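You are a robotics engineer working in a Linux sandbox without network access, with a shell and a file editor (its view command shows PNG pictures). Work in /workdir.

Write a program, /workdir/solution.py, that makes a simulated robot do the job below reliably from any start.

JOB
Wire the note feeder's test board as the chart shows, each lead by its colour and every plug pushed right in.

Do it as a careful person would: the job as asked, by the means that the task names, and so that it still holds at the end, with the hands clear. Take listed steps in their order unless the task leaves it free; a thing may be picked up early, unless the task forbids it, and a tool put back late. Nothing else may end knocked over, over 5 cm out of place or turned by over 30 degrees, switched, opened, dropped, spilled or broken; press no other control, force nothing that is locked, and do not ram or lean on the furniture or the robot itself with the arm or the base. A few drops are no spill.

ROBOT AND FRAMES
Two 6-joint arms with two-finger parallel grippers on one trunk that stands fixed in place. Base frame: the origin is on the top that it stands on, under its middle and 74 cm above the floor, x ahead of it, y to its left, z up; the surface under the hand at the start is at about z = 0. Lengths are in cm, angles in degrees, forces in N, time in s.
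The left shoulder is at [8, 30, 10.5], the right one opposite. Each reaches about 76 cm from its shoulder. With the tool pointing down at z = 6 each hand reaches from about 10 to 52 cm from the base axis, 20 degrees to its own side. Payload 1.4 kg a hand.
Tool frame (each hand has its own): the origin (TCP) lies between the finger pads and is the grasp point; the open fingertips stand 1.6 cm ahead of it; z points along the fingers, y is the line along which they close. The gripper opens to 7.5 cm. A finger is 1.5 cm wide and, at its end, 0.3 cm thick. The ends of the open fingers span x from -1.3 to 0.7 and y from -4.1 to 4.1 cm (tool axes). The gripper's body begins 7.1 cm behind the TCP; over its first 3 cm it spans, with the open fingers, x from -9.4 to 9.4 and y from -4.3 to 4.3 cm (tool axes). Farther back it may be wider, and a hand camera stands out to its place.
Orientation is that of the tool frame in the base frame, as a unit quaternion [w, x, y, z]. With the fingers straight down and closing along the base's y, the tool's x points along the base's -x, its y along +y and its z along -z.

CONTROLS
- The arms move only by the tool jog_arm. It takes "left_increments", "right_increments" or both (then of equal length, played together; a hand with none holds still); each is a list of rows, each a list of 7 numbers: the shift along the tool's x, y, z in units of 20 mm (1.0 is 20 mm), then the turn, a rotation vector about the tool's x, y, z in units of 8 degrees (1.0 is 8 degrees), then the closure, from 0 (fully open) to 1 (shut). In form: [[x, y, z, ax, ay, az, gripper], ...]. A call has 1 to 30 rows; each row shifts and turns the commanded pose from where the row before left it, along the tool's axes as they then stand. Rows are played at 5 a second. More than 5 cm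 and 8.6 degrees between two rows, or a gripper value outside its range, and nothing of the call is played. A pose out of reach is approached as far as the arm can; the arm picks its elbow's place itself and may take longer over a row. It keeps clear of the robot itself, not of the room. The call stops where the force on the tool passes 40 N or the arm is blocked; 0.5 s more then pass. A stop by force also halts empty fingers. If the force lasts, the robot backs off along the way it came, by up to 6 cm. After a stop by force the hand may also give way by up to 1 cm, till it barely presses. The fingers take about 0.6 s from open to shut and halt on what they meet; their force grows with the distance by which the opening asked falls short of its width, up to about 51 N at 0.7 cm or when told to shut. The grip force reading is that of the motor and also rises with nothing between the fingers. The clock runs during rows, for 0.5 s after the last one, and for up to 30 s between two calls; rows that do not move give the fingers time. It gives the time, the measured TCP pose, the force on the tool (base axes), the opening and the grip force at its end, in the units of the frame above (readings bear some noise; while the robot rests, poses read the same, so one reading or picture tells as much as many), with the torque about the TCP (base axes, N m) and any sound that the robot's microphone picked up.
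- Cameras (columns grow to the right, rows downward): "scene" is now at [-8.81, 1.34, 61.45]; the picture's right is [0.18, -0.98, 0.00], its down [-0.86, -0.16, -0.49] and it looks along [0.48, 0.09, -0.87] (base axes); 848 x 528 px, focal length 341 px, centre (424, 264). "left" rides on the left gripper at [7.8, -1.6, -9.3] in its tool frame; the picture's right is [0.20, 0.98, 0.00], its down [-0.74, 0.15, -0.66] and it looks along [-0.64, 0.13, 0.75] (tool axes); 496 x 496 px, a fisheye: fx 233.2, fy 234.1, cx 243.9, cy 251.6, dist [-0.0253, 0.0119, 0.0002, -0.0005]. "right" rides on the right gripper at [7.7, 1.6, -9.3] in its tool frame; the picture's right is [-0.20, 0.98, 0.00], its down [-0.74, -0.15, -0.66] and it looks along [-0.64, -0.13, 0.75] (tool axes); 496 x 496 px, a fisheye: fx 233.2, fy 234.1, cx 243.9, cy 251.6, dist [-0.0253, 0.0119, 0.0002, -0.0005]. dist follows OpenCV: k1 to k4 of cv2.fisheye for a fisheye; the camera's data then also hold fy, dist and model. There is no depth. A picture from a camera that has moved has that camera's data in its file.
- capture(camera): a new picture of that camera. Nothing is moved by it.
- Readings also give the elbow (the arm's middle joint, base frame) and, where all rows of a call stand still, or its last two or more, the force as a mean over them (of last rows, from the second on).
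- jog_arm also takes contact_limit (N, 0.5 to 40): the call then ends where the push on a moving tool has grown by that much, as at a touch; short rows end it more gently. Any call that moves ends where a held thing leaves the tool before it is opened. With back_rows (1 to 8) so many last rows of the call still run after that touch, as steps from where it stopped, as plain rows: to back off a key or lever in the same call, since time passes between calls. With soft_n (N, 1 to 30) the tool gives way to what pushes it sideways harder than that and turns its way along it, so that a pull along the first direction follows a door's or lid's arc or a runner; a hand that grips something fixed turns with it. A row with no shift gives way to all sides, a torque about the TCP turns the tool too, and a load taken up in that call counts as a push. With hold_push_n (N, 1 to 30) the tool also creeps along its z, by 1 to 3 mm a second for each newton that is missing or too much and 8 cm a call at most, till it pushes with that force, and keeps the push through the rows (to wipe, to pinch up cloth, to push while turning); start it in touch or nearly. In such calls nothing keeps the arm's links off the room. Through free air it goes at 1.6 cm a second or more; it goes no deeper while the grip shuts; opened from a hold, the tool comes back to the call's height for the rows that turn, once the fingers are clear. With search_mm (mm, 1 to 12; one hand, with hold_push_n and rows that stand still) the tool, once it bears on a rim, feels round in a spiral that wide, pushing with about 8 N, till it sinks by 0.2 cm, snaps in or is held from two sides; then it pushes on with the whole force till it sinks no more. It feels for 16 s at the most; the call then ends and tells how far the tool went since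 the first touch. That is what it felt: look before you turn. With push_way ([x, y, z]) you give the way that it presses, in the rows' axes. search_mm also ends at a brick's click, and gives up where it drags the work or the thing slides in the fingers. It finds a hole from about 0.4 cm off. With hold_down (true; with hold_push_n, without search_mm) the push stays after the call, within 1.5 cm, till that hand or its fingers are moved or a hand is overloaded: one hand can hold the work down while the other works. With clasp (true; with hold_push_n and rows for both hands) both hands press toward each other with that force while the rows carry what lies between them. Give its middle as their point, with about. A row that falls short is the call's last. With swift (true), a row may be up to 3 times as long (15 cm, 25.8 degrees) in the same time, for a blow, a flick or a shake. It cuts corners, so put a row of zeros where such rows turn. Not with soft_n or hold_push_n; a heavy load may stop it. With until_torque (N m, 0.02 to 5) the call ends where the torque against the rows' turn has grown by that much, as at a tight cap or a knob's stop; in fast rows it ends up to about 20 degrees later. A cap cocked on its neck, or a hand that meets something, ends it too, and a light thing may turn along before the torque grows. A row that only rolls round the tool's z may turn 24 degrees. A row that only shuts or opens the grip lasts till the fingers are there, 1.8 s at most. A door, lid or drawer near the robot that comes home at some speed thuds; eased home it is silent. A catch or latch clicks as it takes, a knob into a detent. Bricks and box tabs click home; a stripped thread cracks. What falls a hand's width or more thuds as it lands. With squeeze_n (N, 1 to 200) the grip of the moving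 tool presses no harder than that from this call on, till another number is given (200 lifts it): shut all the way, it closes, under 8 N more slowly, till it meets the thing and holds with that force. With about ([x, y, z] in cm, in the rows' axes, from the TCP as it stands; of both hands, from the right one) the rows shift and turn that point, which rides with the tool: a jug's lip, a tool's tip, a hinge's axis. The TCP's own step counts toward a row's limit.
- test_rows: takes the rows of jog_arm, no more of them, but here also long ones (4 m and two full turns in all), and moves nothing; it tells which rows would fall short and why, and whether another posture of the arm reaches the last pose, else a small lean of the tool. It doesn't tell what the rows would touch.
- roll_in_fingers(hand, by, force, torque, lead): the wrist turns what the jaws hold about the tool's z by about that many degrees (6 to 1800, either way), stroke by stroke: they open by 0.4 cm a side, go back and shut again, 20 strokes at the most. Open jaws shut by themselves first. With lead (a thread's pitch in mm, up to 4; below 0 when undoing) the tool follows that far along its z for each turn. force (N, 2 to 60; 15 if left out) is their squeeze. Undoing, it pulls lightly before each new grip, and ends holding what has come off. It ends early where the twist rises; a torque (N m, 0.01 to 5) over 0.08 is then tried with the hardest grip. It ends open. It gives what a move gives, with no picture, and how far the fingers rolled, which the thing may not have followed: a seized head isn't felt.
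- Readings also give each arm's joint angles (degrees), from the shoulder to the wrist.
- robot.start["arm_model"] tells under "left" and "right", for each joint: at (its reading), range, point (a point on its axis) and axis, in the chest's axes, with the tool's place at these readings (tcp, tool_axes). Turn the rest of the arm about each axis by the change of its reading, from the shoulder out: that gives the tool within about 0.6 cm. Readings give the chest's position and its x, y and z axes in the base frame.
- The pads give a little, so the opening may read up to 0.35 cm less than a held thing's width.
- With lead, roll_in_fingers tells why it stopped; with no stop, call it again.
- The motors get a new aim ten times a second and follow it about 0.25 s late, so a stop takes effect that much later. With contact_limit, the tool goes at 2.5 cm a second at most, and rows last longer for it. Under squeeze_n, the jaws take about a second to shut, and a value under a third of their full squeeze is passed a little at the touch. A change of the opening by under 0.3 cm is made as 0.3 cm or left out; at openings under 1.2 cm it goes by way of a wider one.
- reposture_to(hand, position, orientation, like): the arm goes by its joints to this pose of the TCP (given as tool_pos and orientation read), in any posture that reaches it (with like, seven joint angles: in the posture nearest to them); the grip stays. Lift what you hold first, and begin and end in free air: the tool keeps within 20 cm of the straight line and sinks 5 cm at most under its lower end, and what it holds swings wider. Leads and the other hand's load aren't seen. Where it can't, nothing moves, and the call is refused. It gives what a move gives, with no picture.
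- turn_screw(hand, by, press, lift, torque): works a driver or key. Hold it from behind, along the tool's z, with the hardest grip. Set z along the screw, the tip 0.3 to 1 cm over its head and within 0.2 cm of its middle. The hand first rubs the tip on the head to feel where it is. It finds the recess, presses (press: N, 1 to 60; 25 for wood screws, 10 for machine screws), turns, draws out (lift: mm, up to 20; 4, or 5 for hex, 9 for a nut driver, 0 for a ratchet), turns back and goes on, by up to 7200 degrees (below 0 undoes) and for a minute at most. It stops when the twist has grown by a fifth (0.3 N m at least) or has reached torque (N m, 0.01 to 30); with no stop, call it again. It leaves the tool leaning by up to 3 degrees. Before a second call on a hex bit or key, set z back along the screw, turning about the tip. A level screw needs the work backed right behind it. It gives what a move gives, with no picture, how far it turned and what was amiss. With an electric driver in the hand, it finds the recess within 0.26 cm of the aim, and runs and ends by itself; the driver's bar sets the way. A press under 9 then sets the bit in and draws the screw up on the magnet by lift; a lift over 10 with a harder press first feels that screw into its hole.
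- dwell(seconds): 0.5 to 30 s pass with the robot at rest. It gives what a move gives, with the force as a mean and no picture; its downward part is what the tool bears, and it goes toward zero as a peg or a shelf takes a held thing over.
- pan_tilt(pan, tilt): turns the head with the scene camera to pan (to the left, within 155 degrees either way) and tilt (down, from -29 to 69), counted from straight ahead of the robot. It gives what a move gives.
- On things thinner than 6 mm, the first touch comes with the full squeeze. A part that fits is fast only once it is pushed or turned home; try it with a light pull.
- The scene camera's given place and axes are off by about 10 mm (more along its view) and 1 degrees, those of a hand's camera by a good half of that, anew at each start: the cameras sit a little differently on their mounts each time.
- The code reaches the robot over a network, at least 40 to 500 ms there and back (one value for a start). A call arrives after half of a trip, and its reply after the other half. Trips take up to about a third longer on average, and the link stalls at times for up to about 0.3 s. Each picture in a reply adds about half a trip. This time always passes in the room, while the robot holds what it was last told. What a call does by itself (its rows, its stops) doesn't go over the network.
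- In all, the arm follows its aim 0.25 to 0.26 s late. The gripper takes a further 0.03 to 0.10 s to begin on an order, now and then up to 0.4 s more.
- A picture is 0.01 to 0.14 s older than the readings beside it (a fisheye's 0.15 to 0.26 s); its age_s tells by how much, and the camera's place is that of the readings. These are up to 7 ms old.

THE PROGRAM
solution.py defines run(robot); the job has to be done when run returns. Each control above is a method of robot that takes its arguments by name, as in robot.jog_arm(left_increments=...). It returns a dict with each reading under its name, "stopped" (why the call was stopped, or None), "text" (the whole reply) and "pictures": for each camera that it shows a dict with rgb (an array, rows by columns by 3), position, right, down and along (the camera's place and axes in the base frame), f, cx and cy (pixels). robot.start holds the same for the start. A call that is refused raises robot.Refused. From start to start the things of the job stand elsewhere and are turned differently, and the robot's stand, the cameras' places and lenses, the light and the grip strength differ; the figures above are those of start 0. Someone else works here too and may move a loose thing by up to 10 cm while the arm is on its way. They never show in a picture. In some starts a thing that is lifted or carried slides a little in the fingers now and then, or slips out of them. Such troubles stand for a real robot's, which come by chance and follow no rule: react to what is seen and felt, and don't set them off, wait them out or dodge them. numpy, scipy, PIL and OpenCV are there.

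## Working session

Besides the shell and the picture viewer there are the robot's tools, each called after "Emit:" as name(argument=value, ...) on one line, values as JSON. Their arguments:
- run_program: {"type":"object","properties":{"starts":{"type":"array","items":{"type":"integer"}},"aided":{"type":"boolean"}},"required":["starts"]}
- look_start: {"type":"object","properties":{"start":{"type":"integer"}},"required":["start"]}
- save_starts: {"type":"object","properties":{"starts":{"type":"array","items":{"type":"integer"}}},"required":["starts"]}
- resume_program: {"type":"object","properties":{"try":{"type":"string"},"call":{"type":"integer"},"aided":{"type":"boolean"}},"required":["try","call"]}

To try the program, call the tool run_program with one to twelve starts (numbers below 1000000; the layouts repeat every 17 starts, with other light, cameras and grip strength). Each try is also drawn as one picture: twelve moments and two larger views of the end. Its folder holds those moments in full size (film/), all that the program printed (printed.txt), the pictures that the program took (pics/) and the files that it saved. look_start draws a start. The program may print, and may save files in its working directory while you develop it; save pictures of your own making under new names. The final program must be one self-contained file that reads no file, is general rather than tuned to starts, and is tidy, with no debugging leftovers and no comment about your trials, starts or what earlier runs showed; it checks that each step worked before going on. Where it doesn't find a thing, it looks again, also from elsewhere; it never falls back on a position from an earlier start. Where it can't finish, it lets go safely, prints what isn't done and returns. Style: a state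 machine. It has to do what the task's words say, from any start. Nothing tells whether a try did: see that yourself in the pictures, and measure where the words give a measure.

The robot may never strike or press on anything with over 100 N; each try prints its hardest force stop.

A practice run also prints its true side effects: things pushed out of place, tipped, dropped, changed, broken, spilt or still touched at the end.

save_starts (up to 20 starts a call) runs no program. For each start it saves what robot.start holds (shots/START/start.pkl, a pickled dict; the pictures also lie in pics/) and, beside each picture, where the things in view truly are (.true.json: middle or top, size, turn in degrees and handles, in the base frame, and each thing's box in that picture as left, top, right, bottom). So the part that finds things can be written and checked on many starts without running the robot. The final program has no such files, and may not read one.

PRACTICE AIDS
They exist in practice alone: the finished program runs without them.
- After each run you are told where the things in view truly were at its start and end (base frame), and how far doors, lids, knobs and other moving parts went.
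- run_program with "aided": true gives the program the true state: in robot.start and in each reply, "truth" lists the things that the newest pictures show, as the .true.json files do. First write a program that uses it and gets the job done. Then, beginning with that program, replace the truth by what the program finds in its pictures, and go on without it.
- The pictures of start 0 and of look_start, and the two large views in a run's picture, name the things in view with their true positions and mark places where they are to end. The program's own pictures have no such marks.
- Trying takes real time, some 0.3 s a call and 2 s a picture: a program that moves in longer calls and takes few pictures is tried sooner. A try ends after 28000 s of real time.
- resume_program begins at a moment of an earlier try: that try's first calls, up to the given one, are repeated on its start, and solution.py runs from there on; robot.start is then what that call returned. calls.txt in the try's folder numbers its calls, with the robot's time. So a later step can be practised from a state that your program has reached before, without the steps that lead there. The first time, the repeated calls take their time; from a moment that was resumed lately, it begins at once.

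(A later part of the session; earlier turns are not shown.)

```bash
cd /workdir && ls && wc -l src/* dev/* && cat dev/harness.py && cat dev/build.sh && cat dev/res.py && cat dev/x1.py
```

```text
dev
pics
runs
shots
solution.py
src
start0
    74 src/a_head.py
   265 src/b_arm.py
   148 src/c_view.py
   175 src/d_board.py
   101 src/e_room.py
   199 src/f_plug.py
   477 src/g_job.py
    13 dev/b1.py
    63 dev/b2.py
    26 dev/b3.py
     5 dev/build.sh
    19 dev/cal.py
    43 dev/cal2.py
   998 dev/cal_s2.pkl
    35 dev/cam.py
    12 dev/chk.py
    31 dev/e1.py
    21 dev/e10.py
    24 dev/e11.py
    28 dev/e12.py
    36 dev/e13.py
    25 dev/e14.py
    18 dev/e2.py
    24 dev/e3.py
    25 dev/e4.py
    22 dev/e5.py
    24 dev/e6.py
    26 dev/e7.py
    27 dev/e8.py
    18 dev/e9.py
    15 dev/f1.py
    14 dev/f2.py
    23 dev/f3.py
    19 dev/fits.py
    50 dev/g1.py
    47 dev/g2.py
    75 dev/harness.py
    25 dev/kin1.py
    23 dev/kin2.py
   127 dev/lib0.py
     7 dev/model2.py
    14 dev/mont.py
    52 dev/off.py
     7 dev/res.py
    21 dev/show.py
    11 dev/t0.py
    26 dev/t1.py
    22 dev/t10.py
     7 dev/t11.py
    14 dev/t12.py
    17 dev/t13.py
    26 dev/t14.py
    11 dev/t15.py
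    14 dev/t16.py
    18 dev/t17.py
     7 dev/t18.py
    12 dev/t19.py
    23 dev/t2.py
    11 dev/t20.py
    20 dev/t21.py
     7 dev/t22.py
    19 dev/t3.py
    34 dev/t4.py
    12 dev/t5.py
    22 dev/t6.py
     8 dev/t7.py
    10 dev/t8.py
     9 dev/t9.py
    37 dev/x1.py
  3918 total


# ---- development harness
import pickle, time as _time, base64, zlib, traceback
class Logged:
    def __init__(s, robot):
        s._r = robot; s.start = robot.start; s.Refused = robot.Refused; s.log = []; s.n = 0; s.clock = 0; s.truth = []; s.keep('start', {}, robot.start)
    def keep(s, name, kw, r):
        s.last = r; s.clock = r.get('time', s.clock)
        for p in r.get('pictures', {}).values(): p['tag'] = s.n
        if r.get('pictures'): s.truth = r.get('truth', [])
        r = dict(r); r.pop('text', None)
        if r.get('stopped'): note('!! stopped', r['stopped'])
        if any('reach' in k for k in r): note('!! reach', [k for k in r if 'reach' in k])
        if 'pictures' in r: r['pictures'] = {c: {k: v for k, v in p.items() if k != 'rgb'} for c, p in r['pictures'].items()}
        s.log.append((name, kw, r))
    def __getattr__(s, name):
        if name.startswith('__'): raise AttributeError(name)
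        def call(**kw):
            r = getattr(s._r, name)(**kw); s.n += 1; s.keep(name, kw, r)
            return r
        return call
    def save(s): pickle.dump(s.log, open('log.pkl', 'wb')); pickle.dump(_fits, open('fits.pkl', 'wb')); pickle.dump(_states, open('states.pkl', 'wb'))
def truth(r, name): return [t for t in r.get('truth', []) if name in t['name']]
_notes = open('notes.txt', 'w'); _fits = []; _states = {}; _tb = {}
def note(*a):
    with np.printoptions(suppress=True, precision=2, linewidth=200): print(*[round(float(x), 2) if isinstance(x, (float, np.floating)) else x for x in a], file=_notes, flush=True)
def keep_fit(view, belief, fit, screens, colour, seen):
    _fits.append((view.tag, colour, view.p, view.R, belief.centre, belief.axis, belief.doubt.copy(), fit.centre, fit.axis, list(screens), seen))
def _true_board(job):
    for t in job.robot.truth:
        if 'board' in t['name']: _tb['b'] = Board(*t['centre'][:2], t['yaw'])
    if 'b' not in _tb:
        for t in truth(job.robot.start, 'board'): _tb['b'] = Board(*t['centre'][:2], t['yaw'])
    return _tb.get('b')
def true_plug(job, plug):
    """belief minus truth, in the board's axes"""
    T = [np.array(t['centre']) for t in job.robot.truth if t['name'] == job.colour + ' plug']; B = _true_board(job)
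    if not T or B is None: return None
    return min((job.room.board.local(plug.at(0.15)) - B.local(t) for t in T), key=np.linalg.norm)
def true_tip(job):
    T = [t for t in job.robot.truth if t['name'] == job.colour + ' plug']; B = _true_board(job)
    if not T or B is None: return None
    t = min(T, key=lambda t: math.dist(t['centre'], B.socket(job.socket)))
    return B.local(np.array(t['centre'])) - (*SOCKETS[job.socket], 7.2), t.get('tilt')
def _plain(x):
    if isinstance(x, Logged): return ('$robot',)
    if isinstance(x, (Arm, Chain, Board, Room, Plug, Job)): return ('$' + type(x).__name__, {k: _plain(v) for k, v in vars(x).items()})
    if isinstance(x, dict): return {k: _plain(v) for k, v in x.items()}
    if isinstance(x, (list, tuple)): return type(x)(_plain(v) for v in x)
    return x
def _alive(x, robot):
    if isinstance(x, tuple) and x and isinstance(x[0], str) and x[0].startswith('$'):
        if x[0] == '$robot': return robot
        o = object.__new__(globals()[x[0][1:]]); vars(o).update({k: _alive(v, robot) for k, v in x[1].items()}); return o
    if isinstance(x, dict): return {k: _alive(v, robot) for k, v in x.items()}
    if isinstance(x, (list, tuple)): return type(x)(_alive(v, robot) for v in x)
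    return x
class _Enough(Exception): pass
LIMIT = 99; RESUME = None
def checkpoint(job, state):
    _states[job.robot.n] = pickle.dumps((state.__name__, _plain(job)))
    if job.room and len(job.room.seated) >= LIMIT: raise _Enough
def run(robot):
    r = Logged(robot)
    try:
        if RESUME:
            name, plain = pickle.loads(zlib.decompress(base64.b64decode(RESUME[min(RESUME, key=lambda t: abs(t - robot.start['time']))]))); job = _alive(plain, r); job.survey = getattr(job, name)
            for k, v in DEFAULTS.items(): vars(job).setdefault(k, v)
        else: job = Job(r)
        job.run()
    except _Enough: pass
    except Exception: note(traceback.format_exc()); raise
    finally: r.save()
DEFAULTS = {}
#!/bin/bash
# build.sh clean : the program alone;  build.sh [python lines...] : with the development harness
cd /workdir
if [ "$1" = clean ]; then cat src/[a-z]_*.py | grep -v '#D$' > solution.py; else cat src/[a-z]_*.py dev/harness.py > solution.py; for l in "$@"; do echo "$l" >> solution.py; done; fi
python3 -c "import ast;ast.parse(open('/workdir/solution.py').read())"
"""res.py run:call ... -> prints a RESUME line (keyed by the robot's time at that call)"""
import sys,pickle,zlib,base64,glob
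R={}
for a in sys.argv[1:]:
    run,call=a.split(':'); d=glob.glob(f'/workdir/runs/{run}')[0]; S=pickle.load(open(d+'/states.pkl','rb')); log=pickle.load(open(d+'/log.pkl','rb'))
    t=next(r['time'] for n,k,r in log[int(call)::-1] if 'time' in r); R[t]=base64.b64encode(zlib.compress(S[int(call)])).decode()
print('RESUME='+repr(R))
def insert(self):
    left, board = self.left, self.room.board
    view = left.look()
    left.load = observe(view, self.colour, left.load.copy().loosen(0.1, 4).out_of(*left.pose())).into(*left.pose())
    hole = view.hit(find_ring(view, board.socket(self.socket), 1.2), BLOCK_TOP)
    away = unit(at_height(hole - view.p, 0)); side = np.cross(UP, away)
    way = [None]
    def peck(aim, force):
        high, low, deep = (left.need(*self.upright(aim + z * UP, self.closing)) for z in (1.6, 0.6, -0.4))
        if way[0] is None: way[0] = np.where(deep >= high, 1, -1); note('stroke', np.degrees(deep - high))
        lag = way[0] * (JOINT_FRICTION + JOINT_PLAY)
        start = low - way[0] * np.maximum(abs(low - high), math.radians(1.3))
        give = left.chain.levers(deep, left.load.tip, -force * UP) / 100 / JOINT_STIFFNESS
        left.follow([high - lag, start - lag, start - lag, low + lag, deep + lag, deep + lag + give], speed=3.0, rest=2)
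        depth = BLOCK_TOP - left.place(left.load.tip)[2]
        view = left.look()
        seen = observe(view, self.colour, left.load.copy().loosen(0.1, 3).out_of(*left.pose()))
        tip = view.hit(view.project(seen.tip), BLOCK_TOP)
        ring = find_ring(view, hole, 0.4)
        here = hole if ring is None else view.hit(ring, BLOCK_TOP)
        ab = lambda v: np.array([v @ away, v @ side])
        note('PECK aim', ab(aim - hole), 'depth', depth, 'kin-aim', ab(left.place(left.load.tip) - aim), 'seen', ab(tip - here), 'seen-aim', ab(tip - here - aim + hole), 'ring', ring is not None, ab(here - hole), left.force, true_tip(self), 'axis', ab(seen.axis) * 57)
        return depth, tip - here, seen, tip
    d, off, seen, tip = peck(hole + 0.9 * away, 2)
    seen.centre += tip - seen.tip; left.load = seen.into(*left.pose())
    for i in range(4): d, off, seen, tip = peck(hole + 0.9 * away, 2)
    for dv in (0.1, 0.2, -0.1, -0.2): d, off, seen, tip = peck(hole + 0.9 * away + dv * side, 2)
    rng = np.random.default_rng(1)
    for trial in range(5):
        aim = hole + 0.9 * away + rng.normal(0, 0.1) * side
        for k in range(5):
            d, off, seen, tip = peck(aim, 2 if k == 0 else 3)
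            if k and d > 0.25: break
            aim = aim - off
        note('TRIAL', k, d)
        left.slide(*self.upright(hole + 2 * UP, self.closing))
Job.insert = insert
```

```bash
cd /workdir && cat src/a_head.py src/b_arm.py
```

```text
"""Wire the note feeder's test board as its chart shows.

The left hand picks each plug up from above.  The right hand then holds it by the pin while the
left hand takes it again from behind, and the left hand pushes it into its socket.  Both hand
cameras are first calibrated on the board's sockets.

Lengths are in cm and forces in N.  Angles are in degrees, joint vectors in radians.  World poses
are those of the base frame, with the table top at z = 0.
"""
import functools
import itertools
import math

import cv2
import numpy as np
from scipy import ndimage
from scipy.optimize import least_squares, minimize
from scipy.spatial import ConvexHull, cKDTree
from scipy.spatial.transform import Rotation

UP = np.array([0.0, 0.0, 1.0])


class Setback(Exception):
    """A step did not work; the message says what was seen or felt."""


# ---------------------------------------------------------------------------------- geometry

def unit(v):
    v = np.asarray(v, float)
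    return v / np.linalg.norm(v, axis=-1, keepdims=True)


def cosd(angle):
    return math.cos(math.radians(angle))


def sind(angle):
    return math.sin(math.radians(angle))


def heading(yaw, rise=0.0):
    """Unit vector with this compass angle and this rise over the level."""
    return np.array([cosd(yaw) * cosd(rise), sind(yaw) * cosd(rise), sind(rise)])


def yaw_of(v):
    return math.degrees(math.atan2(v[1], v[0]))


def turn(rotvec):
    return cv2.Rodrigues(np.asarray(rotvec, float))[0]


def rotvec(R):
    return Rotation.from_matrix(R).as_rotvec()


def frame(z, x):
    """Axes with this z, and x as near to the given one as can be."""
    z = unit(z)
    x = unit(x - np.dot(x, z) * z)
    return np.column_stack([x, np.cross(z, x), z])


def at_height(point, z):
    return np.array([point[0], point[1], z])


def ramp(value, low, high):
    return np.clip((value - low) / (high - low), 0.0, 1.0)


# -------------------------------------------------------------------------------------- arms

JOINTS = [0, 1, 3, 4, 5, 6]                       # the readings list one joint that never moves
JOINT_STIFFNESS = np.array([80.0, 80, 80, 10, 10, 10])          # N m per radian
JOINT_FRICTION = np.radians([0.3, 0.5, 0.5, 0.6, 0.5, 0.5])     # how far a motor trails its command
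JOINT_PLAY = np.radians([0.15, 0.04, 0.04, 0.05, 0.07, 0.06])   # how far a link trails its motor
JOINT_SAG = np.array([0, 0.6, 0.2, 0.6, 0.7, 0.2])              # degrees with the hand's weight ...
SAG_LEVER = np.array([1, 40, 40, 15, 10, 4])                    # ... this far from the joint
HAND_MASS_CENTRE = np.array([-4.0, 0, -12])
FULL_OPENING = 7.5
FINGER_APEX = np.array([0.57, 0.0, 1.55])         # the corner of a tip that its camera sees foremost ...
APEX_INSET = 0.17                                 # ... lies this far behind the pad


@functools.lru_cache
def hand_points(opening):
    """Points of the tool frame that outline fingers, gripper body, wrist and camera."""
    y = opening / 2
    flare = min(y + 2.5, 4.3)
    lines = [[(0.6, y + 0.3, 1.6), (1, y + 0.9, -1.8), (1.3, y + 2.8, -5.5), (0.5, 4.3, -7.1), (0, 4, -19)],
             [(-0.6, y + 0.3, 1.6), (-4, y + 1.5, -2.8), (-8.3, flare, -4.5), (-9.4, 4.3, -7.1), (-8, 4, -19)],
             [(0, y, 1.6), (-4, y, -2.8), (-8.3, min(y, 1), -4.5), (-9.4, 1, -7.1)],
             [(-4, y + 1.5, -2.8), (-4.5, 4.6, -6), (-4.5, 4.6, -19)],
             [(0.5, 1, -9), (6.4, 1, -8), (9.2, 1, -8), (9.2, 1, -10.8)],
             [(6.4, 2.8, -8), (9.2, 2.8, -8), (9.2, 2.8, -10.8)]]
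    side = np.vstack([np.linspace(a, b, 2 + int(math.dist(a, b) / 1.5))
                      for line in lines for a, b in zip(line, line[1:])])
    return np.vstack([side, side * (1, -1, 1)])


def box(xs, ys, zs):
    return np.array(list(itertools.product(xs, ys, zs)), float)


def gripper_solids(opening):
    """The two fingers and the gripper's body as convex solids in the tool frame."""
    tip, waist, root = box((-0.55, 0.6), (0, 0.3), [1.55]), box((-3, 0.9), (0, 1.0), [-1.8]), box((-6, 1.2), (0, 2.8), [-5.6])
    return [(np.vstack(part) + (0, opening / 2, 0)) * (1, side, 1) for part in ((tip, waist), (waist, root))
            for side in (1, -1)] + [box((-9.4, 1.0), (-4.6, 4.6), (-5.6, -20))]


class Chain:
    """One arm's kinematics as its motors report them."""

    def __init__(self, model, chest, chest_axes):
        axes = np.array(chest_axes).T
        self.home = np.radians(model["at"])[JOINTS]
        self.range = np.radians(model["range"])[JOINTS]
        self.points = np.array(model["point"])[JOINTS] @ axes.T + chest
        self.axes = unit(np.array(model["axis"])[JOINTS] @ axes.T)
        self.cross = np.cross(np.eye(3), self.axes[:, None])
        self.tcp = axes @ model["tcp"] + chest
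        self.tool = Rotation.from_matrix(axes @ np.array(model["tool_axes"]).T).as_matrix()

    def links(self, q):
        """Tool position and axes, joint places and axes, for one joint vector or a stack of them."""
        angles = (q - self.home)[..., None, None]
        turns = np.eye(3) + np.sin(angles) * self.cross + (1 - np.cos(angles)) * (self.cross @ self.cross)
        R, t, points, axes = np.broadcast_to(np.eye(3), (*q.shape[:-1], 3, 3)), np.zeros(3), [], []
        for i, (point, axis) in enumerate(zip(self.points, self.axes)):
            points.append(R @ point + t)
            axes.append(R @ axis)
            R = R @ turns[..., i, :, :]
            t = points[-1] - R @ point
        return R @ self.tcp + t, R @ self.tool, np.stack(points, -2), np.stack(axes, -2)

    def forward(self, q):
        return self.links(q)[:2]

    def levers(self, q, point, force):
        """Torque on each joint of a force at this point of the tool frame."""
        p, R, points, axes = self.links(q)
        return (axes * np.cross((p + R @ point)[..., None, :] - points, force)).sum(-1)

    def inverse(self, p, R, q):
        """The joint angles near q that give this pose, or None."""
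        weight = np.array([1, 1, 1, 15, 15, 15.0])
        for _ in range(30):
            here, tool, points, axes = self.links(q)
            error = weight * np.r_[p - here, cv2.Rodrigues(R @ tool.T)[0].ravel()]
            if np.linalg.norm(error) < 0.005:
                return q
            J = weight[:, None] * np.vstack([np.cross(axes, here - points).T, axes.T])
            step = J.T @ np.linalg.solve(J @ J.T + 0.3 * np.eye(6), error)
            q = q + step * min(1.0, 0.5 / np.abs(step).max())
        return None

    def margin(self, q):
        """Degrees to the nearest joint limit."""
        return np.degrees(np.minimum(q - self.range[:, 0], self.range[:, 1] - q).min(-1))


class Arm:
    """One arm: its readings, its calibration and the commands sent to it."""

    # Calibration vector: camera shift and turn, joint offsets, shift and turn of the base, sag.
    SPREAD = np.array([0.7] * 3 + [1.0] * 3 + [1.5] * 6 + [0.7, 0.7, 0.3] + [0.3] * 3 + [0.3] * 5)

    def __init__(self, robot, name):
        start = robot.start
        self.robot, self.name = robot, name
        self.chain = Chain(start["arm_model"][name], start["chest position"], start["chest axes"])
        self.base = at_height(self.chain.points[0], 0.0)
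        self.errors = np.zeros(len(self.SPREAD))
        self.q = self.chain.home
        self.read(start)
        self.aim = self.reading
        self.opening = FULL_OPENING
        self.load = None                          # the plug that the hand holds, in the tool frame
        p, R = self.chain.forward(self.reading)
        camera = View(start["pictures"][name])
        self.mount = R.T @ (camera.p - p), R.T @ camera.R

    def read(self, reply):
        w, x, y, z = reply[self.name + "_orientation"]
        coarse = np.radians(reply[self.name + "_joint angles"])[JOINTS]
        fine = self.chain.inverse(np.array(reply[self.name + "_tool_pos"]),
                                  Rotation.from_quat([x, y, z, w]).as_matrix(), coarse)
        self.track(coarse if fine is None else fine)
        self.width = reply[self.name + "_width"]
        self.force = np.array(reply[self.name + "_force"])

    def track(self, reading):
        """The links follow their motors once the play is taken up."""
        self.reading, self.q = reading, np.clip(self.q, reading - JOINT_PLAY, reading + JOINT_PLAY)

    def bends(self, q):
        """How far the joints truly stand from q: their offsets and their sag under the hand's weight."""
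        sag = (JOINT_SAG + np.r_[0, self.errors[18:]]) / SAG_LEVER
        return np.radians(self.errors[6:12] + sag * self.chain.levers(q, HAND_MASS_CENTRE, -UP))

    def base_pose(self):
        R = turn(np.radians(self.errors[15:18]))
        return self.base + self.errors[12:15] - R @ self.base, R

    def pose(self, q=None):
        """Where the tool truly is at these joint readings (by default the present ones)."""
        q = self.q if q is None else q
        p, R = self.chain.forward(q + self.bends(q))
        shift, tilt = self.base_pose()
        return p @ tilt.T + shift, tilt @ R

    def camera_pose(self, q):
        p, R = self.pose(q)
        return p + R @ (self.mount[0] + self.errors[:3]), R @ turn(np.radians(self.errors[3:6])) @ self.mount[1]

    def place(self, point):
        """A point of the tool frame in the world."""
        p, R = self.pose()
        return p + R @ point

    def outline(self, q=None, opening=None):
        """The hand's outline points in the world, for one joint vector or a stack of them."""
        p, R = self.pose(q)
        points = hand_points(self.opening if opening is None else opening)
        if self.load:
            points = np.vstack([points, self.load.tip])
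        return p[..., None, :] + points @ np.swapaxes(R, -1, -2)

    def solve(self, p, R, near=None, margin=2.0):
        """Joint readings at which the tool truly has this pose, or None."""
        shift, tilt = self.base_pose()
        p, R = tilt.T @ (p - shift), tilt.T @ R
        if near is None:
            near = self.chain.home.copy()
            bearing = math.radians(yaw_of(p - 17 * R[:, 2] - self.base))
            near[0] = bearing * self.chain.axes[0, 2]
            twist = self.chain.forward(near)[1].T @ R
            near[5] -= math.atan2(twist[1, 0] - twist[0, 1], twist[0, 0] + twist[1, 1])
        q = self.chain.inverse(p, R, near)
        if q is None:
            return None
        q = (q - self.bends(q - self.bends(q)) + math.pi) % (2 * math.pi) - math.pi
        return q if self.chain.margin(q) >= margin else None

    def need(self, p, R):
        q = self.solve(p, R, self.q, margin=0.5)
        if q is None:
            raise Setback(f"the {self.name} arm cannot reach {np.round(p, 1)}")
        return q

    def rows(self, path, speed):
        """jog_arm rows that take the commanded pose through these joint vectors."""
        rows, last = [], self.aim
        for goal in path:
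            count = 1
            while True:
                poses = [self.chain.forward(last + (goal - last) * i / count) for i in range(count + 1)]
                steps = np.array([[*(Ra.T @ (b - a) / 2), *(np.degrees(rotvec(Ra.T @ Rb)) / 8)]
                                  for (a, Ra), (b, Rb) in zip(poses, poses[1:])])
                load = max(np.linalg.norm(steps[:, :3], axis=1).max() * 10 / speed,
                           np.linalg.norm(steps[:, 3:], axis=1).max())
                if load <= 1:
                    break
                count = int(count * load) + 1
            rows += steps.tolist()
            last = goal
        return rows

    def send(self, rows, **options):
        """Play the rows; False if the arm was stopped or fell short."""
        closure = 1 - self.opening / FULL_OPENING
        for i in range(0, len(rows), 30):
            part = [[*map(float, row), float(closure)] for row in rows[i:i + 30]]
            reply = self.robot.jog_arm(**{self.name + "_increments": part}, **options)
            self.read(reply)
            if reply["stopped"] or any("out of reach" in key for key in reply):
                self.aim = self.reading
                return False
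        return True

    def follow(self, path, speed=14.0, rest=1, **options):
        """Command these joint vectors in turn, at so many cm a second; False if stopped."""
        rows = self.rows(path, speed) + [[0.0] * 6] * rest
        self.aim = path[-1]
        return self.send(rows, **options)

    def lead(self, q, start):
        """The command that brings the joints from start to q against their friction."""
        return q + (JOINT_FRICTION + JOINT_PLAY) * np.clip((q - start) / math.radians(0.25), -1, 1)

    def go(self, q, via=(), **options):
        """Move through free air to q."""
        if not self.follow([*via, self.lead(q, via[-1] if len(via) else self.q)], **options):
            raise Setback(f"the {self.name} arm was stopped on its way")

    def slide(self, p, R, speed=6.0, rest=2):
        """Move straight to this pose."""
        here = self.pose()[0]
        goal, via = self.need(p, R), []
        if math.dist(here, p) > 3:
            via = [self.need((here + p) / 2, self.pose((self.q + goal) / 2)[1])]
        self.go(goal, via, speed=speed, rest=rest)

    def settle(self, p, R, within=0.1):
        """Move straight to this pose and work off what friction leaves of the way."""
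        self.slide(p, R)
        goal = self.need(p, R)
        for _ in range(3):
            if math.dist(self.pose()[0], p) < within:
                break
            short = goal - self.q
            onward = np.abs(self.aim - self.reading) > 0.4 * JOINT_FRICTION
            onward &= np.sign(self.aim - self.reading) == np.sign(short)
            aim = np.where(onward, self.aim + short, goal + (0.85 * JOINT_FRICTION + JOINT_PLAY) * np.sign(short))
            self.follow([np.where(np.abs(short) > np.radians([0.06, 0.06, 0.08, 0.12, 0.12, 0.4]), aim, self.aim)], rest=2)
            note("      settle", np.degrees(short), np.degrees(goal - self.q), self.pose()[0] - p)  #D

    def back(self, distance):
        """Draw the hand straight back."""
        p, R = self.pose()
        self.slide(p - distance * R[:, 2], R, speed=8.0, rest=0)

    def grip(self, opening):
        self.opening = opening
        self.send([[0.0] * 6])

    def look(self):
        return View(self.robot.capture(camera=self.name)["pictures"][self.name], self)

    def solids(self):
        p, R = self.pose()
        return [p + solid @ R.T for solid in gripper_solids(self.width)]
```

```bash
cd /workdir && cat src/g_job.py
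```

```text
# ----------------------------------------------------------------------------------- the job

def top_grasp(way, lean):
    """A plug across the fingertips, its pin toward the camera (way 1) or away from it (way -1)."""
    axis = np.array([way * cosd(lean), 0, sind(lean)])
    return Plug(np.array([-0.1, 0, 0.95 + 0.5 * abs(sind(lean))]) + 0.8 * axis, axis)


REAR_GRASP = Plug((0.19, 0, 1.2), (cosd(62), 0, sind(62)))
PIN_GRASP = Plug((0.42, 0, 3.28), (-sind(10), 0, -cosd(10)))
BODY_WIDTHS = (0.85, 1.3)
PIN_WIDTHS = (0.12, 0.6)
PIN_LENGTH = PLUG_TIP - PLUG_FACE

# Places to search for plugs, in the board's frame.
SEARCH_PLACES = [(30, 3), (-30, 8), (42, 8), (0, 0), (28, -10), (-26, -6), (13, 0), (-13, 0),
                 (28, 17), (-40, 14), (46, -6), (0, 14), (0, -14)]


class Job:
    """The state machine: each state is a method that returns the next one."""

    def __init__(self, robot):
        self.robot = robot
        self.left, self.right = Arm(robot, "left"), Arm(robot, "right")
        self.room = None
        self.wiring = {}                          # colour: its two sockets
        self.lying = {}                           # colour: its loose plugs as last seen
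        self.todo = []                            # colours, one entry for each plug still to go in
        self.colour = self.socket = None          # the plug in work and where it is to go
        self.plug = None                          # its pose in the world while it lies or is clamped
        self.trailing = None                      # where the lead's other plug lies, if that is loose too
        self.station = None                       # centre, axis and upward side of the plug at the handover

    def run(self):
        state, setbacks = self.survey, 0
        while state:
            note("STATE", state.__name__, self.colour, self.socket, "call", self.robot.n, "t", self.robot.clock)  #D
            checkpoint(self, state)  #D
            try:
                state = state()
            except Setback as trouble:
                print(f"{state.__name__}: {trouble}")
                note("SETBACK", trouble)  #D
                setbacks += 1
                state = self.recover if setbacks < MOST_SETBACKS else None

    # ---- getting to know the place

    def parked(self, arm):
        q = arm.chain.home + (0, -0.3, 0.15, 0, 0, 0)
        q[0] = math.radians(55 if arm is self.left else -10) * arm.chain.axes[0, 2]
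        return q

    def park(self, arm):
        if np.abs(arm.q - self.parked(arm)).max() > 0.1:
            self.room.travel(arm, self.parked(arm), speed=20.0, rest=0)

    def other(self, arm):
        return self.right if arm is self.left else self.left

    def survey(self):
        """Read the chart and find the board with the head's camera."""
        for arm in (self.left, self.right):
            arm.opening = 4.0
            arm.go(self.parked(arm))
        for pan, tilt in ((25, 50), (15, 55), (35, 45), (0, 50), (25, 62), (-25, 50)):
            self.robot.pan_tilt(pan=pan, tilt=tilt)
            view = View(self.robot.capture(camera="scene")["pictures"]["scene"])
            chart = read_chart(view)
            board, score = locate_board(view, np.array([32.0, 15, 0]), 45, range(-180, 0, 3))
            if chart and score > 0.45:
                self.wiring, foot = chart
                self.room = Room(board, foot, (self.left, self.right))
                return self.calibrate
        raise Setback("the chart and the board are not both in view")

    def calibrate(self):
        """Look at the sockets from many postures with each hand, and fit the arms' errors to them."""
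        room = self.room
        for arm, u, count in ((self.left, 0, 14), (self.right, 6, 12)):
            self.park(self.other(arm))
            postures, _ = room.viewpoints(arm, room.board.point(u, 0, BLOCK_TOP), 17, 33)
            if len(postures) < count:
                raise Setback(f"the {arm.name} hand has no view of the board")
            chosen = [postures[0]]
            while len(chosen) < count:
                apart = np.linalg.norm((postures[:, None] - chosen) * (2, 1, 1, 1, 1.5, 0.7), axis=2).min(1)
                chosen.append(postures[apart.argmax()])
            views = []
            while chosen:
                room.travel(arm, chosen.pop(np.abs(chosen - arm.q).max(1).argmin()), rest=3)
                views.append(arm.look())
            seen_before = room.board.centre
            room.board = fit_arm(arm, views, room.board, arm is self.left)
            room.chart.centre += room.board.centre - seen_before
        return self.plan

    def look_over(self, place):
        """Look down on this place with a hand that can; notes the loose plugs and gives their colours."""
        for arm in (self.left, self.right):
            postures, sights = self.room.viewpoints(arm, place, 19, 29)
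            if len(postures) and sights[:, 2].min() < -0.9:
                break
        else:
            return []
        self.park(self.other(arm))
        self.room.travel(arm, postures[(np.abs(postures - arm.q).max(1) / 15 + sights[:, 2]).argmin()], rest=3)
        view, colours = arm.look(), []
        for colour in set(self.todo or self.wiring):
            plugs = [plug.loosen(1.0, 0, unit(plug.centre - view.p)) for plug in spot_plugs(view, colour, self.room)]
            if plugs:
                self.lying[colour] = plugs[:2]
                colours.append(colour)
        note("  look_over", arm.name, place, {c: [(p.centre.round(1), round(float(p.quality), 2)) for p in self.lying[c]] for c in colours})  #D
        return colours

    def search(self, colour, first=()):
        for place in [*first, *(self.room.board.point(u, v) for u, v in SEARCH_PLACES)]:
            if colour in self.look_over(place):
                return
        raise Setback(f"no loose {colour} plug is to be seen")

    def plan(self):
        """Order the work: leads on the right first, from the board outward; wide loops are closed late."""
        for u, v in SEARCH_PLACES:
            if len(self.lying) < len(self.wiring):
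                self.look_over(self.room.board.point(u, v))
        if len(self.lying) < len(self.wiring):
            raise Setback("not every lead is to be seen")
        place = {colour: self.room.board.local(plugs[0].centre)[0] for colour, plugs in self.lying.items()}
        order = sorted(place, key=lambda colour: (place[colour] < 0, abs(place[colour])))
        looped = [colour for colour in order if math.dist(*(SOCKETS[name] for name in self.wiring[colour])) < 10]
        self.todo = [colour for colour in order for _ in range(1 if colour in looped else 2)] + looped
        note("  plan", self.todo)  #D
        return self.find

    # ---- picking a plug up

    def mate(self):
        """The socket in which the other plug of the lead in work is seated, if it is."""
        return next((name for name in self.wiring[self.colour] if name in self.room.seated), None)

    def find(self):
        """Look for the next plug."""
        if not self.todo:
            return self.inspect
        self.colour, board = self.todo[0], self.room.board
        mate = self.mate()
        self.room.leash = mate and (at_height(board.socket(mate), SEATED_TOP + 1), CORD_LENGTH - 6.5)
        last = self.lying[self.colour]
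        self.search(self.colour, [at_height(np.mean([plug.centre for plug in last], 0), 0)])
        return self.pick

    def grasps(self, arm, plug, view=None):
        """The ways in which this hand can take the plug from above, as (cost, way, lean)."""
        side = unit(np.cross(UP, plug.axis))
        pitch = math.degrees(math.asin(plug.axis[2]))
        for way, lean in itertools.product((1, -1), (0, 12, -12, 24)):
            p, R = holding(top_grasp(way, lean - pitch), plug.centre, plug.axis, -way * side)
            postures = [arm.solve(p - back * R[:, 2], R, margin=3) for back in (-0.4, 4.5)]
            if all(q is not None for q in postures):
                points = arm.outline(postures[0], 2.6)
                room = self.room.clearance(points[points[:, 2] > plug.centre[2] + 0.8]).min()
                if room > 0.2:
                    yield abs(lean) / 12 + 0.3 * way + 3 * max(0.0, 1.0 - room), way, lean - pitch

    def pick(self):
        """Take the plug across its body; the right hand only fetches what the left cannot reach."""
        plugs = self.lying[self.colour][:1 if self.mate() else 2]
        neighbours = [plug.centre for colour in set(self.todo) - {self.colour} for plug in self.lying[colour]]
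        options = [(cost + 10 * (arm is self.right) + sum(max(0.0, 3 - math.dist(plug.centre, c)) for c in neighbours),
                    arm, plug, way, lean)
                   for arm in (self.left, self.right) for plug in plugs for cost, way, lean in self.grasps(arm, plug)]
        if not options:
            raise Setback(f"neither hand can get at the {self.colour} plug")
        _, arm, plug, way, lean = min(options, key=lambda option: option[0])
        note("  pick", arm.name, plug.centre, plug.axis, way, lean)  #D
        rest = [other.centre for other in plugs if other is not plug]
        self.trailing = None if self.mate() else (rest[0] if rest else plug.at(-8))
        grasp = top_grasp(way, lean)

        def pose(back):
            p, R = holding(grasp, plug.centre, plug.axis, -way * unit(np.cross(UP, plug.axis)))
            return p - back * R[:, 2], R

        self.park(self.other(arm))
        arm.opening = 2.6
        self.room.travel(arm, arm.solve(*pose(4.5)), rest=3)
        for back in (1.8, 0.9):
            plug = observe(arm.look(), self.colour, plug.loosen(0.25, 3))
            if plug is None:
                raise Setback(f"the {self.colour} plug is not where it was seen")
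            self.keep_above_ground(plug)
            note("    belief", plug.centre, plug.axis, "truth", true_plug(self, plug))  #D
            arm.settle(*pose(back), within=0.2)
        arm.slide(*pose(-0.3))
        note("    down", arm.pose()[0] - pose(0)[0], arm.force)  #D
        arm.grip(0.0)
        if not BODY_WIDTHS[0] < arm.width < BODY_WIDTHS[1]:
            raise Setback(f"the fingers closed to {arm.width:.1f} cm, not on a plug's body")
        arm.load = plug.into(*arm.pose()).loosen(0.15, 6).loosen(0.5, 10, np.array([0.0, 1, 0]))
        arm.load.between_pads(np.zeros(3), np.eye(3), (-1, 1))
        arm.back(4.0)
        self.check_load(arm)
        return self.present if arm is self.left else self.fetch

    def keep_above_ground(self, plug):
        """A plug that is seen about as low as it can lie does lie there."""
        ground = PLUG_RADIUS + (BOARD_TOP if self.room.board.beyond(plug.centre) < 0 else 0.0)
        if plug.centre[2] < ground + 0.3:
            plug.learn(0.0, UP, ground * UP, 0.1)

    def check_load(self, arm):
        """See that the plug is still in the fingers, and how it sits; gives the picture."""
        arm.follow([arm.aim], rest=1)
        if not BODY_WIDTHS[0] < arm.width < BODY_WIDTHS[1]:
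            raise Setback(f"the {self.colour} plug is no longer in the {arm.name} hand")
        view = arm.look()
        for shift, swing in ((0.1, 3), (0.5, 20)):
            belief = arm.load.copy().loosen(shift, swing).between_pads(np.zeros(3), np.eye(3), (-1, 1), 0.06)
            seen = observe(view, self.colour, belief.out_of(*arm.pose()))
            if seen:
                arm.load = seen.into(*arm.pose())
                note("    load", arm.load.centre, yaw_of(arm.load.axis[[0, 2]]), arm.load.axis[1], "width", arm.width)  #D
                return view
        raise Setback(f"the {self.colour} plug is not seen in the {arm.name} hand")

    def fetch(self):
        """With the right hand, bring the plug to where the left one reaches it."""
        arm = self.right
        p, R = arm.pose()
        toward = unit(at_height(self.room.board.point(26, 0), p[2]) - p)
        for distance in np.arange(math.dist(self.room.board.point(26, 0)[:2], p[:2]), 3, -2.0):
            q = arm.solve(at_height(p + distance * toward, 2.2), R, arm.q)
            if q is not None:
                self.room.travel(arm, arm.need(p + distance * toward, R), speed=8.0)
                arm.go(q, speed=6.0)
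                self.lying[self.colour] = [arm.load.out_of(*arm.pose())]
                self.let_go(arm)
                return self.find
        raise Setback("the right hand cannot bring the plug nearer")

    def let_go(self, arm, opening=2.6):
        arm.grip(opening)
        arm.load = None
        arm.back(4.0)

    # ---- carrying

    def aloft(self, place):
        """A posture with the left hand at this place, as near to upright as it can be there."""
        arm = self.left
        outward = unit(at_height(place, 0) - arm.base)
        for lean in range(0, 120, 10):
            q = arm.solve(place, frame(sind(lean) * outward - cosd(lean) * UP, -cosd(lean) * outward - sind(lean) * UP), margin=5)
            if q is not None:
                return q
        raise Setback("the left arm cannot lift the lead")

    def bring_trailing_end(self, side):
        """Lift the whole lead and lay its loose end down on this side of the board, unless it lies there."""
        board, arm = self.room.board, self.left
        if self.trailing is None or side * board.local(self.trailing)[0] > BOARD_HALF[0]:
            return
        others = [plug.at(s) for colour in set(self.todo) - {self.colour} for plug in self.lying[colour] for s in (0, -6, -12)]
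        spots = [board.point(side * 25, v) for v in range(-8, 9, 2)]
        spot = max(spots, key=lambda s: min([10.0] + [math.dist(s, c) for c in others]) - 0.3 * abs(math.dist(s, arm.base) - 33))
        note("  swing", self.trailing, spot)  #D
        inward = -side * board.axes[:, 0]
        self.room.travel(arm, self.aloft(at_height(self.trailing, 25)))
        arm.go(self.aloft(at_height(spot, 47)), [self.aloft(at_height(self.trailing, 47))], rest=8)
        arm.go(self.aloft(at_height(spot + 9 * inward, 21)), [self.aloft(at_height(spot + inward, 33))], speed=8.0)
        self.trailing = spot

    # ---- taking the plug again from behind

    def handover_poses(self, centre, axis, up):
        """Tool poses at the handover: left showing the pin, left from behind, right on the pin."""
        side = np.cross(up, axis)
        return (holding(self.left.load, centre, axis, -np.sign(self.left.load.axis[0]) * side),
                holding(REAR_GRASP, centre, axis, -side), holding(PIN_GRASP, centre, axis, up))

    def present(self):
        """Hold the pin out to the right hand."""
        room, left, right = self.room, self.left, self.right
        self.bring_trailing_end(1)
        wish = room.board.point(26, 3, 20)
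        if room.leash:
            wish = at_height(room.leash[0] + 14 * unit(wish - room.leash[0]), 19)
        for offset in sorted(room.random.normal(0, 1, (500, 5)), key=np.linalg.norm):
            centre = wish + offset[:3] * (5, 5, 2)
            axis = heading(yaw_of(centre - left.base) - 57 + 10 * offset[3])
            up = turn(axis * math.radians(45 + 8 * offset[4])) @ UP
            if self.handover_fits(centre, axis, up):
                self.station = centre, axis, up
                note("  station", centre, yaw_of(axis), up, offset)  #D
                room.travel(left, left.solve(*self.handover_poses(*self.station)[0]), speed=10.0, rest=3)
                return self.clamp
        raise Setback("there is no place for a handover")

    def handover_fits(self, *station):
        for arm, (p, R), back, spare in zip((self.left, self.left, self.right), self.handover_poses(*station), (5, 5, 8), (4, 10, 10)):
            near, far = (arm.solve(p - distance * R[:, 2], R, margin=margin) for distance, margin in ((0, spare), (back, 3)))
            if near is None or far is None or self.room.slack(arm, near, 2.0) < 0:
                return False
        return True

    def clamp(self):
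        """Take the pin with the right hand."""
        left, right = self.left, self.right
        self.check_load(left)
        closing = np.cross(left.pose()[1][:, 1], left.load.out_of(*left.pose()).axis)
        closing *= np.sign(closing @ self.station[2])
        plug = left.load.out_of(*left.pose()).loosen(0.3, 2)
        note("    left belief", plug.centre, plug.axis, "truth", true_plug(self, plug))  #D

        def pose(back):
            p, R = holding(PIN_GRASP, plug.centre, plug.axis, closing)
            return p - back * R[:, 2], R

        right.opening = 2.2
        self.room.travel(right, right.solve(*pose(8)) , beside=left, speed=18.0, rest=0)
        for back in (4.0, 1.8):
            right.settle(*pose(back), within=0.3)
            view = right.look()
            plug = observe(view, self.colour, plug.loosen(0.08, 1), view.clear() * (1 - view.hidden(left.solids(), 2))) or plug
            note("    right belief", plug.centre, plug.axis)  #D
        right.opening = 1.6
        right.settle(*pose(0))
        right.look(); left.look()  #D
        right.grip(0.0)
        note("    clamped", right.width, right.force, left.force)  #D
        if not PIN_WIDTHS[0] < right.width < PIN_WIDTHS[1]:
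            raise Setback(f"the right hand closed to {right.width:.1f} cm, not on the pin")
        self.plug = left.load.out_of(*left.pose()).loosen(0.2, 4).learn(1.0, right.pose()[1][:, 1], left.load.out_of(*left.pose()).centre, 0.3)
        return self.regrasp

    def regrasp(self):
        """Let go with the left hand and take the body again from behind."""
        left, right, plug = self.left, self.right, self.plug
        up = right.pose()[1][:, 1]
        left.grip(2.8)
        left.load = None
        left.back(5.0)

        def pose(grasp, back):
            p, R = holding(grasp, plug.centre, plug.axis, -np.cross(up, plug.axis))
            return p - back * R[:, 2], R

        for grasp, back in ((top_grasp(1, 20), 4.5), (REAR_GRASP, 4.0), (REAR_GRASP, 1.5)):
            if back > 3:
                self.room.travel(left, left.solve(*pose(grasp, back), margin=0.5), beside=right, rest=3)
            else:
                left.settle(*pose(grasp, back), within=0.2)
            view = left.look()
            plug = observe(view, self.colour, plug.loosen(0.1, 2), view.clear() * (1 - view.hidden(right.solids(), 3)))
            if plug is None:
                raise Setback(f"the {self.colour} plug is not seen in the right hand")
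            note("    belief", plug.centre, plug.axis, "truth", true_plug(self, plug), "pads", plug.axis @ up)  #D
        left.settle(*pose(REAR_GRASP, 0))
        left.look()  #D
        left.grip(0.0)
        if not BODY_WIDTHS[0] < left.width < BODY_WIDTHS[1]:
            raise Setback(f"the left hand closed to {left.width:.1f} cm, not on the plug's body")
        left.load = plug.into(*left.pose()).loosen(0.1, 2).loosen(0.3, 5, np.array([0.0, 1, 0]))
        right.look()  #D
        self.let_go(right, 2.2)
        self.room.travel(right, self.parked(right), beside=left, speed=20.0, rest=0)
        self.check_load(left)
        return self.approach

    # ---- plugging in

    def upright(self, tip, closing):
        """The left hand's pose with the held pin pointing down at this point."""
        return holding(self.left.load, tip + PLUG_TIP * UP, -UP, closing)

    def approach(self):
        """Bring the pin over its socket, from a side that leaves the camera a view of it."""
        room, left, board = self.room, self.left, self.room.board
        free = [name for name in self.wiring[self.colour] if name not in room.seated]
        self.socket = max(free, key=lambda name: (SOCKETS[name][0], -SOCKETS[name][1]))
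        hole = board.socket(self.socket)
        self.bring_trailing_end(np.sign(SOCKETS[self.socket][0]))
        cord = unit(at_height((room.leash[0] if room.leash else self.trailing) - hole, 0))
        options = []
        for yaw in range(0, 360, 10):
            camera_side = heading(yaw)
            closing = np.cross(camera_side, UP)
            deep, high = (left.solve(*self.upright(hole + z * UP, closing), margin=m) for z, m in ((-PIN_LENGTH, 12), (4, 3)))
            if deep is None or high is None:
                continue
            gap = room.clearance(left.outline(deep, 2.4)[:-1]).min()
            sight = np.linspace(hole, left.camera_pose(deep)[0] + PIN_LENGTH * UP, 20)[3:]
            if gap > 0.4:
                score = min(gap, 1.0) + min(room.clearance(sight).min(), 1.0) * 3 - 0.5 * camera_side @ cord
                options.append((score + min(left.chain.margin(deep), 30) / 40, closing, high))
        if not options:
            raise Setback(f"the hand cannot get at socket {self.socket}")
        _, self.closing, high = max(options, key=lambda option: option[0])
        note("  approach", yaw_of(np.cross(UP, self.closing)) - board.yaw, np.degrees(high))  #D
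        room.travel(left, high, speed=10.0, rest=3)
        return self.insert

    def insert(self):
        """Touch the block beside the socket, see from there where the hole is, and set the pin into it."""
        left, board = self.left, self.room.board
        view = self.check_load(left)
        ring = find_ring(view, board.socket(self.socket), 1.2)
        if ring is None:
            raise Setback(f"socket {self.socket} is not seen where it was")
        hole = view.hit(ring, BLOCK_TOP)
        note("    hole", hole - board.socket(self.socket))  #D
        aim = hole + 0.9 * unit(at_height(hole - view.p, 0))
        for attempt in range(8):
            left.settle(*self.upright(aim + (0.7 if attempt == 0 else 0.3) * UP, self.closing), within=0.06 if attempt else 0.3)
            note("    over", left.place(left.load.tip) - aim, "truth", true_tip(self))  #D
            self.press(aim, 0.5 if attempt == 0 else 0.3, 2 if attempt == 0 else 4)
            if attempt:
                self.press(aim, 0.5, 8)
            depth = BLOCK_TOP - left.place(left.load.tip)[2]
            view = left.look()
            note("    peck", attempt, "depth", depth, left.place(left.load.tip) - aim, left.force, "truth", true_tip(self))  #D
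            if attempt and depth > 0.3:
                return self.seat
            seen = observe(view, self.colour, left.load.copy().loosen(0.1, 2).out_of(*left.pose()))
            if seen is None:
                raise Setback("the plug is not seen over its socket")
            tip = view.hit(view.project(seen.tip), BLOCK_TOP)
            seen.centre += tip - seen.tip
            left.load = seen.into(*left.pose())
            ring = find_ring(view, hole, 0.4)
            aim = hole = hole if ring is None else view.hit(ring, BLOCK_TOP)
            note("    seen offset", board.local(tip) - board.local(hole), ring is not None, left.load.centre)  #D
            left.slide(*self.upright(tip + 0.4 * UP, self.closing), rest=0)
        raise Setback(f"the pin does not enter socket {self.socket}")

    def press(self, hole, depth, force):
        """Ask for the pin so deep under this point, and for so much force straight down on top of that."""
        left = self.left
        q = left.need(*self.upright(hole - depth * UP, self.closing))
        give = left.chain.levers(q, left.load.tip, -force * UP) / 100 / JOINT_STIFFNESS
        return left.follow([left.lead(q, left.need(*self.upright(hole, self.closing))) + give], speed=3.0, rest=1)

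    def seat(self):
        """Push the plug home, a little harder each time that it stops."""
        left = self.left
        hole = at_height(left.place(left.load.tip), BLOCK_TOP)
        for force in range(8, 30, 3):
            depth = BLOCK_TOP - left.place(left.load.tip)[2]
            ok = self.press(hole, min(depth + 0.3, PIN_LENGTH + 0.1), force)
            p, R = left.pose()
            note("    push", force, ok, left.place(left.load.tip) - hole, R @ left.load.axis, left.force)  #D
        left.look(); note("    truth", true_tip(self))  #D
        left.follow([left.reading], speed=3.0, rest=2)
        note("    eased", left.place(left.load.tip) - hole, left.force)  #D
        self.let_go(left, 2.4)
        left.look(); note("    released", true_tip(self))  #D
        self.room.seated[self.socket] = self.colour
        self.todo.pop(0)
        if self.trailing is not None:
            self.lying[self.colour] = [Plug(self.trailing, UP)]
        return self.find

    def inspect(self):
        self.park(self.left)

    def recover(self):
        return None


MOST_SETBACKS = 30


def run(robot):
    Job(robot).run()
```

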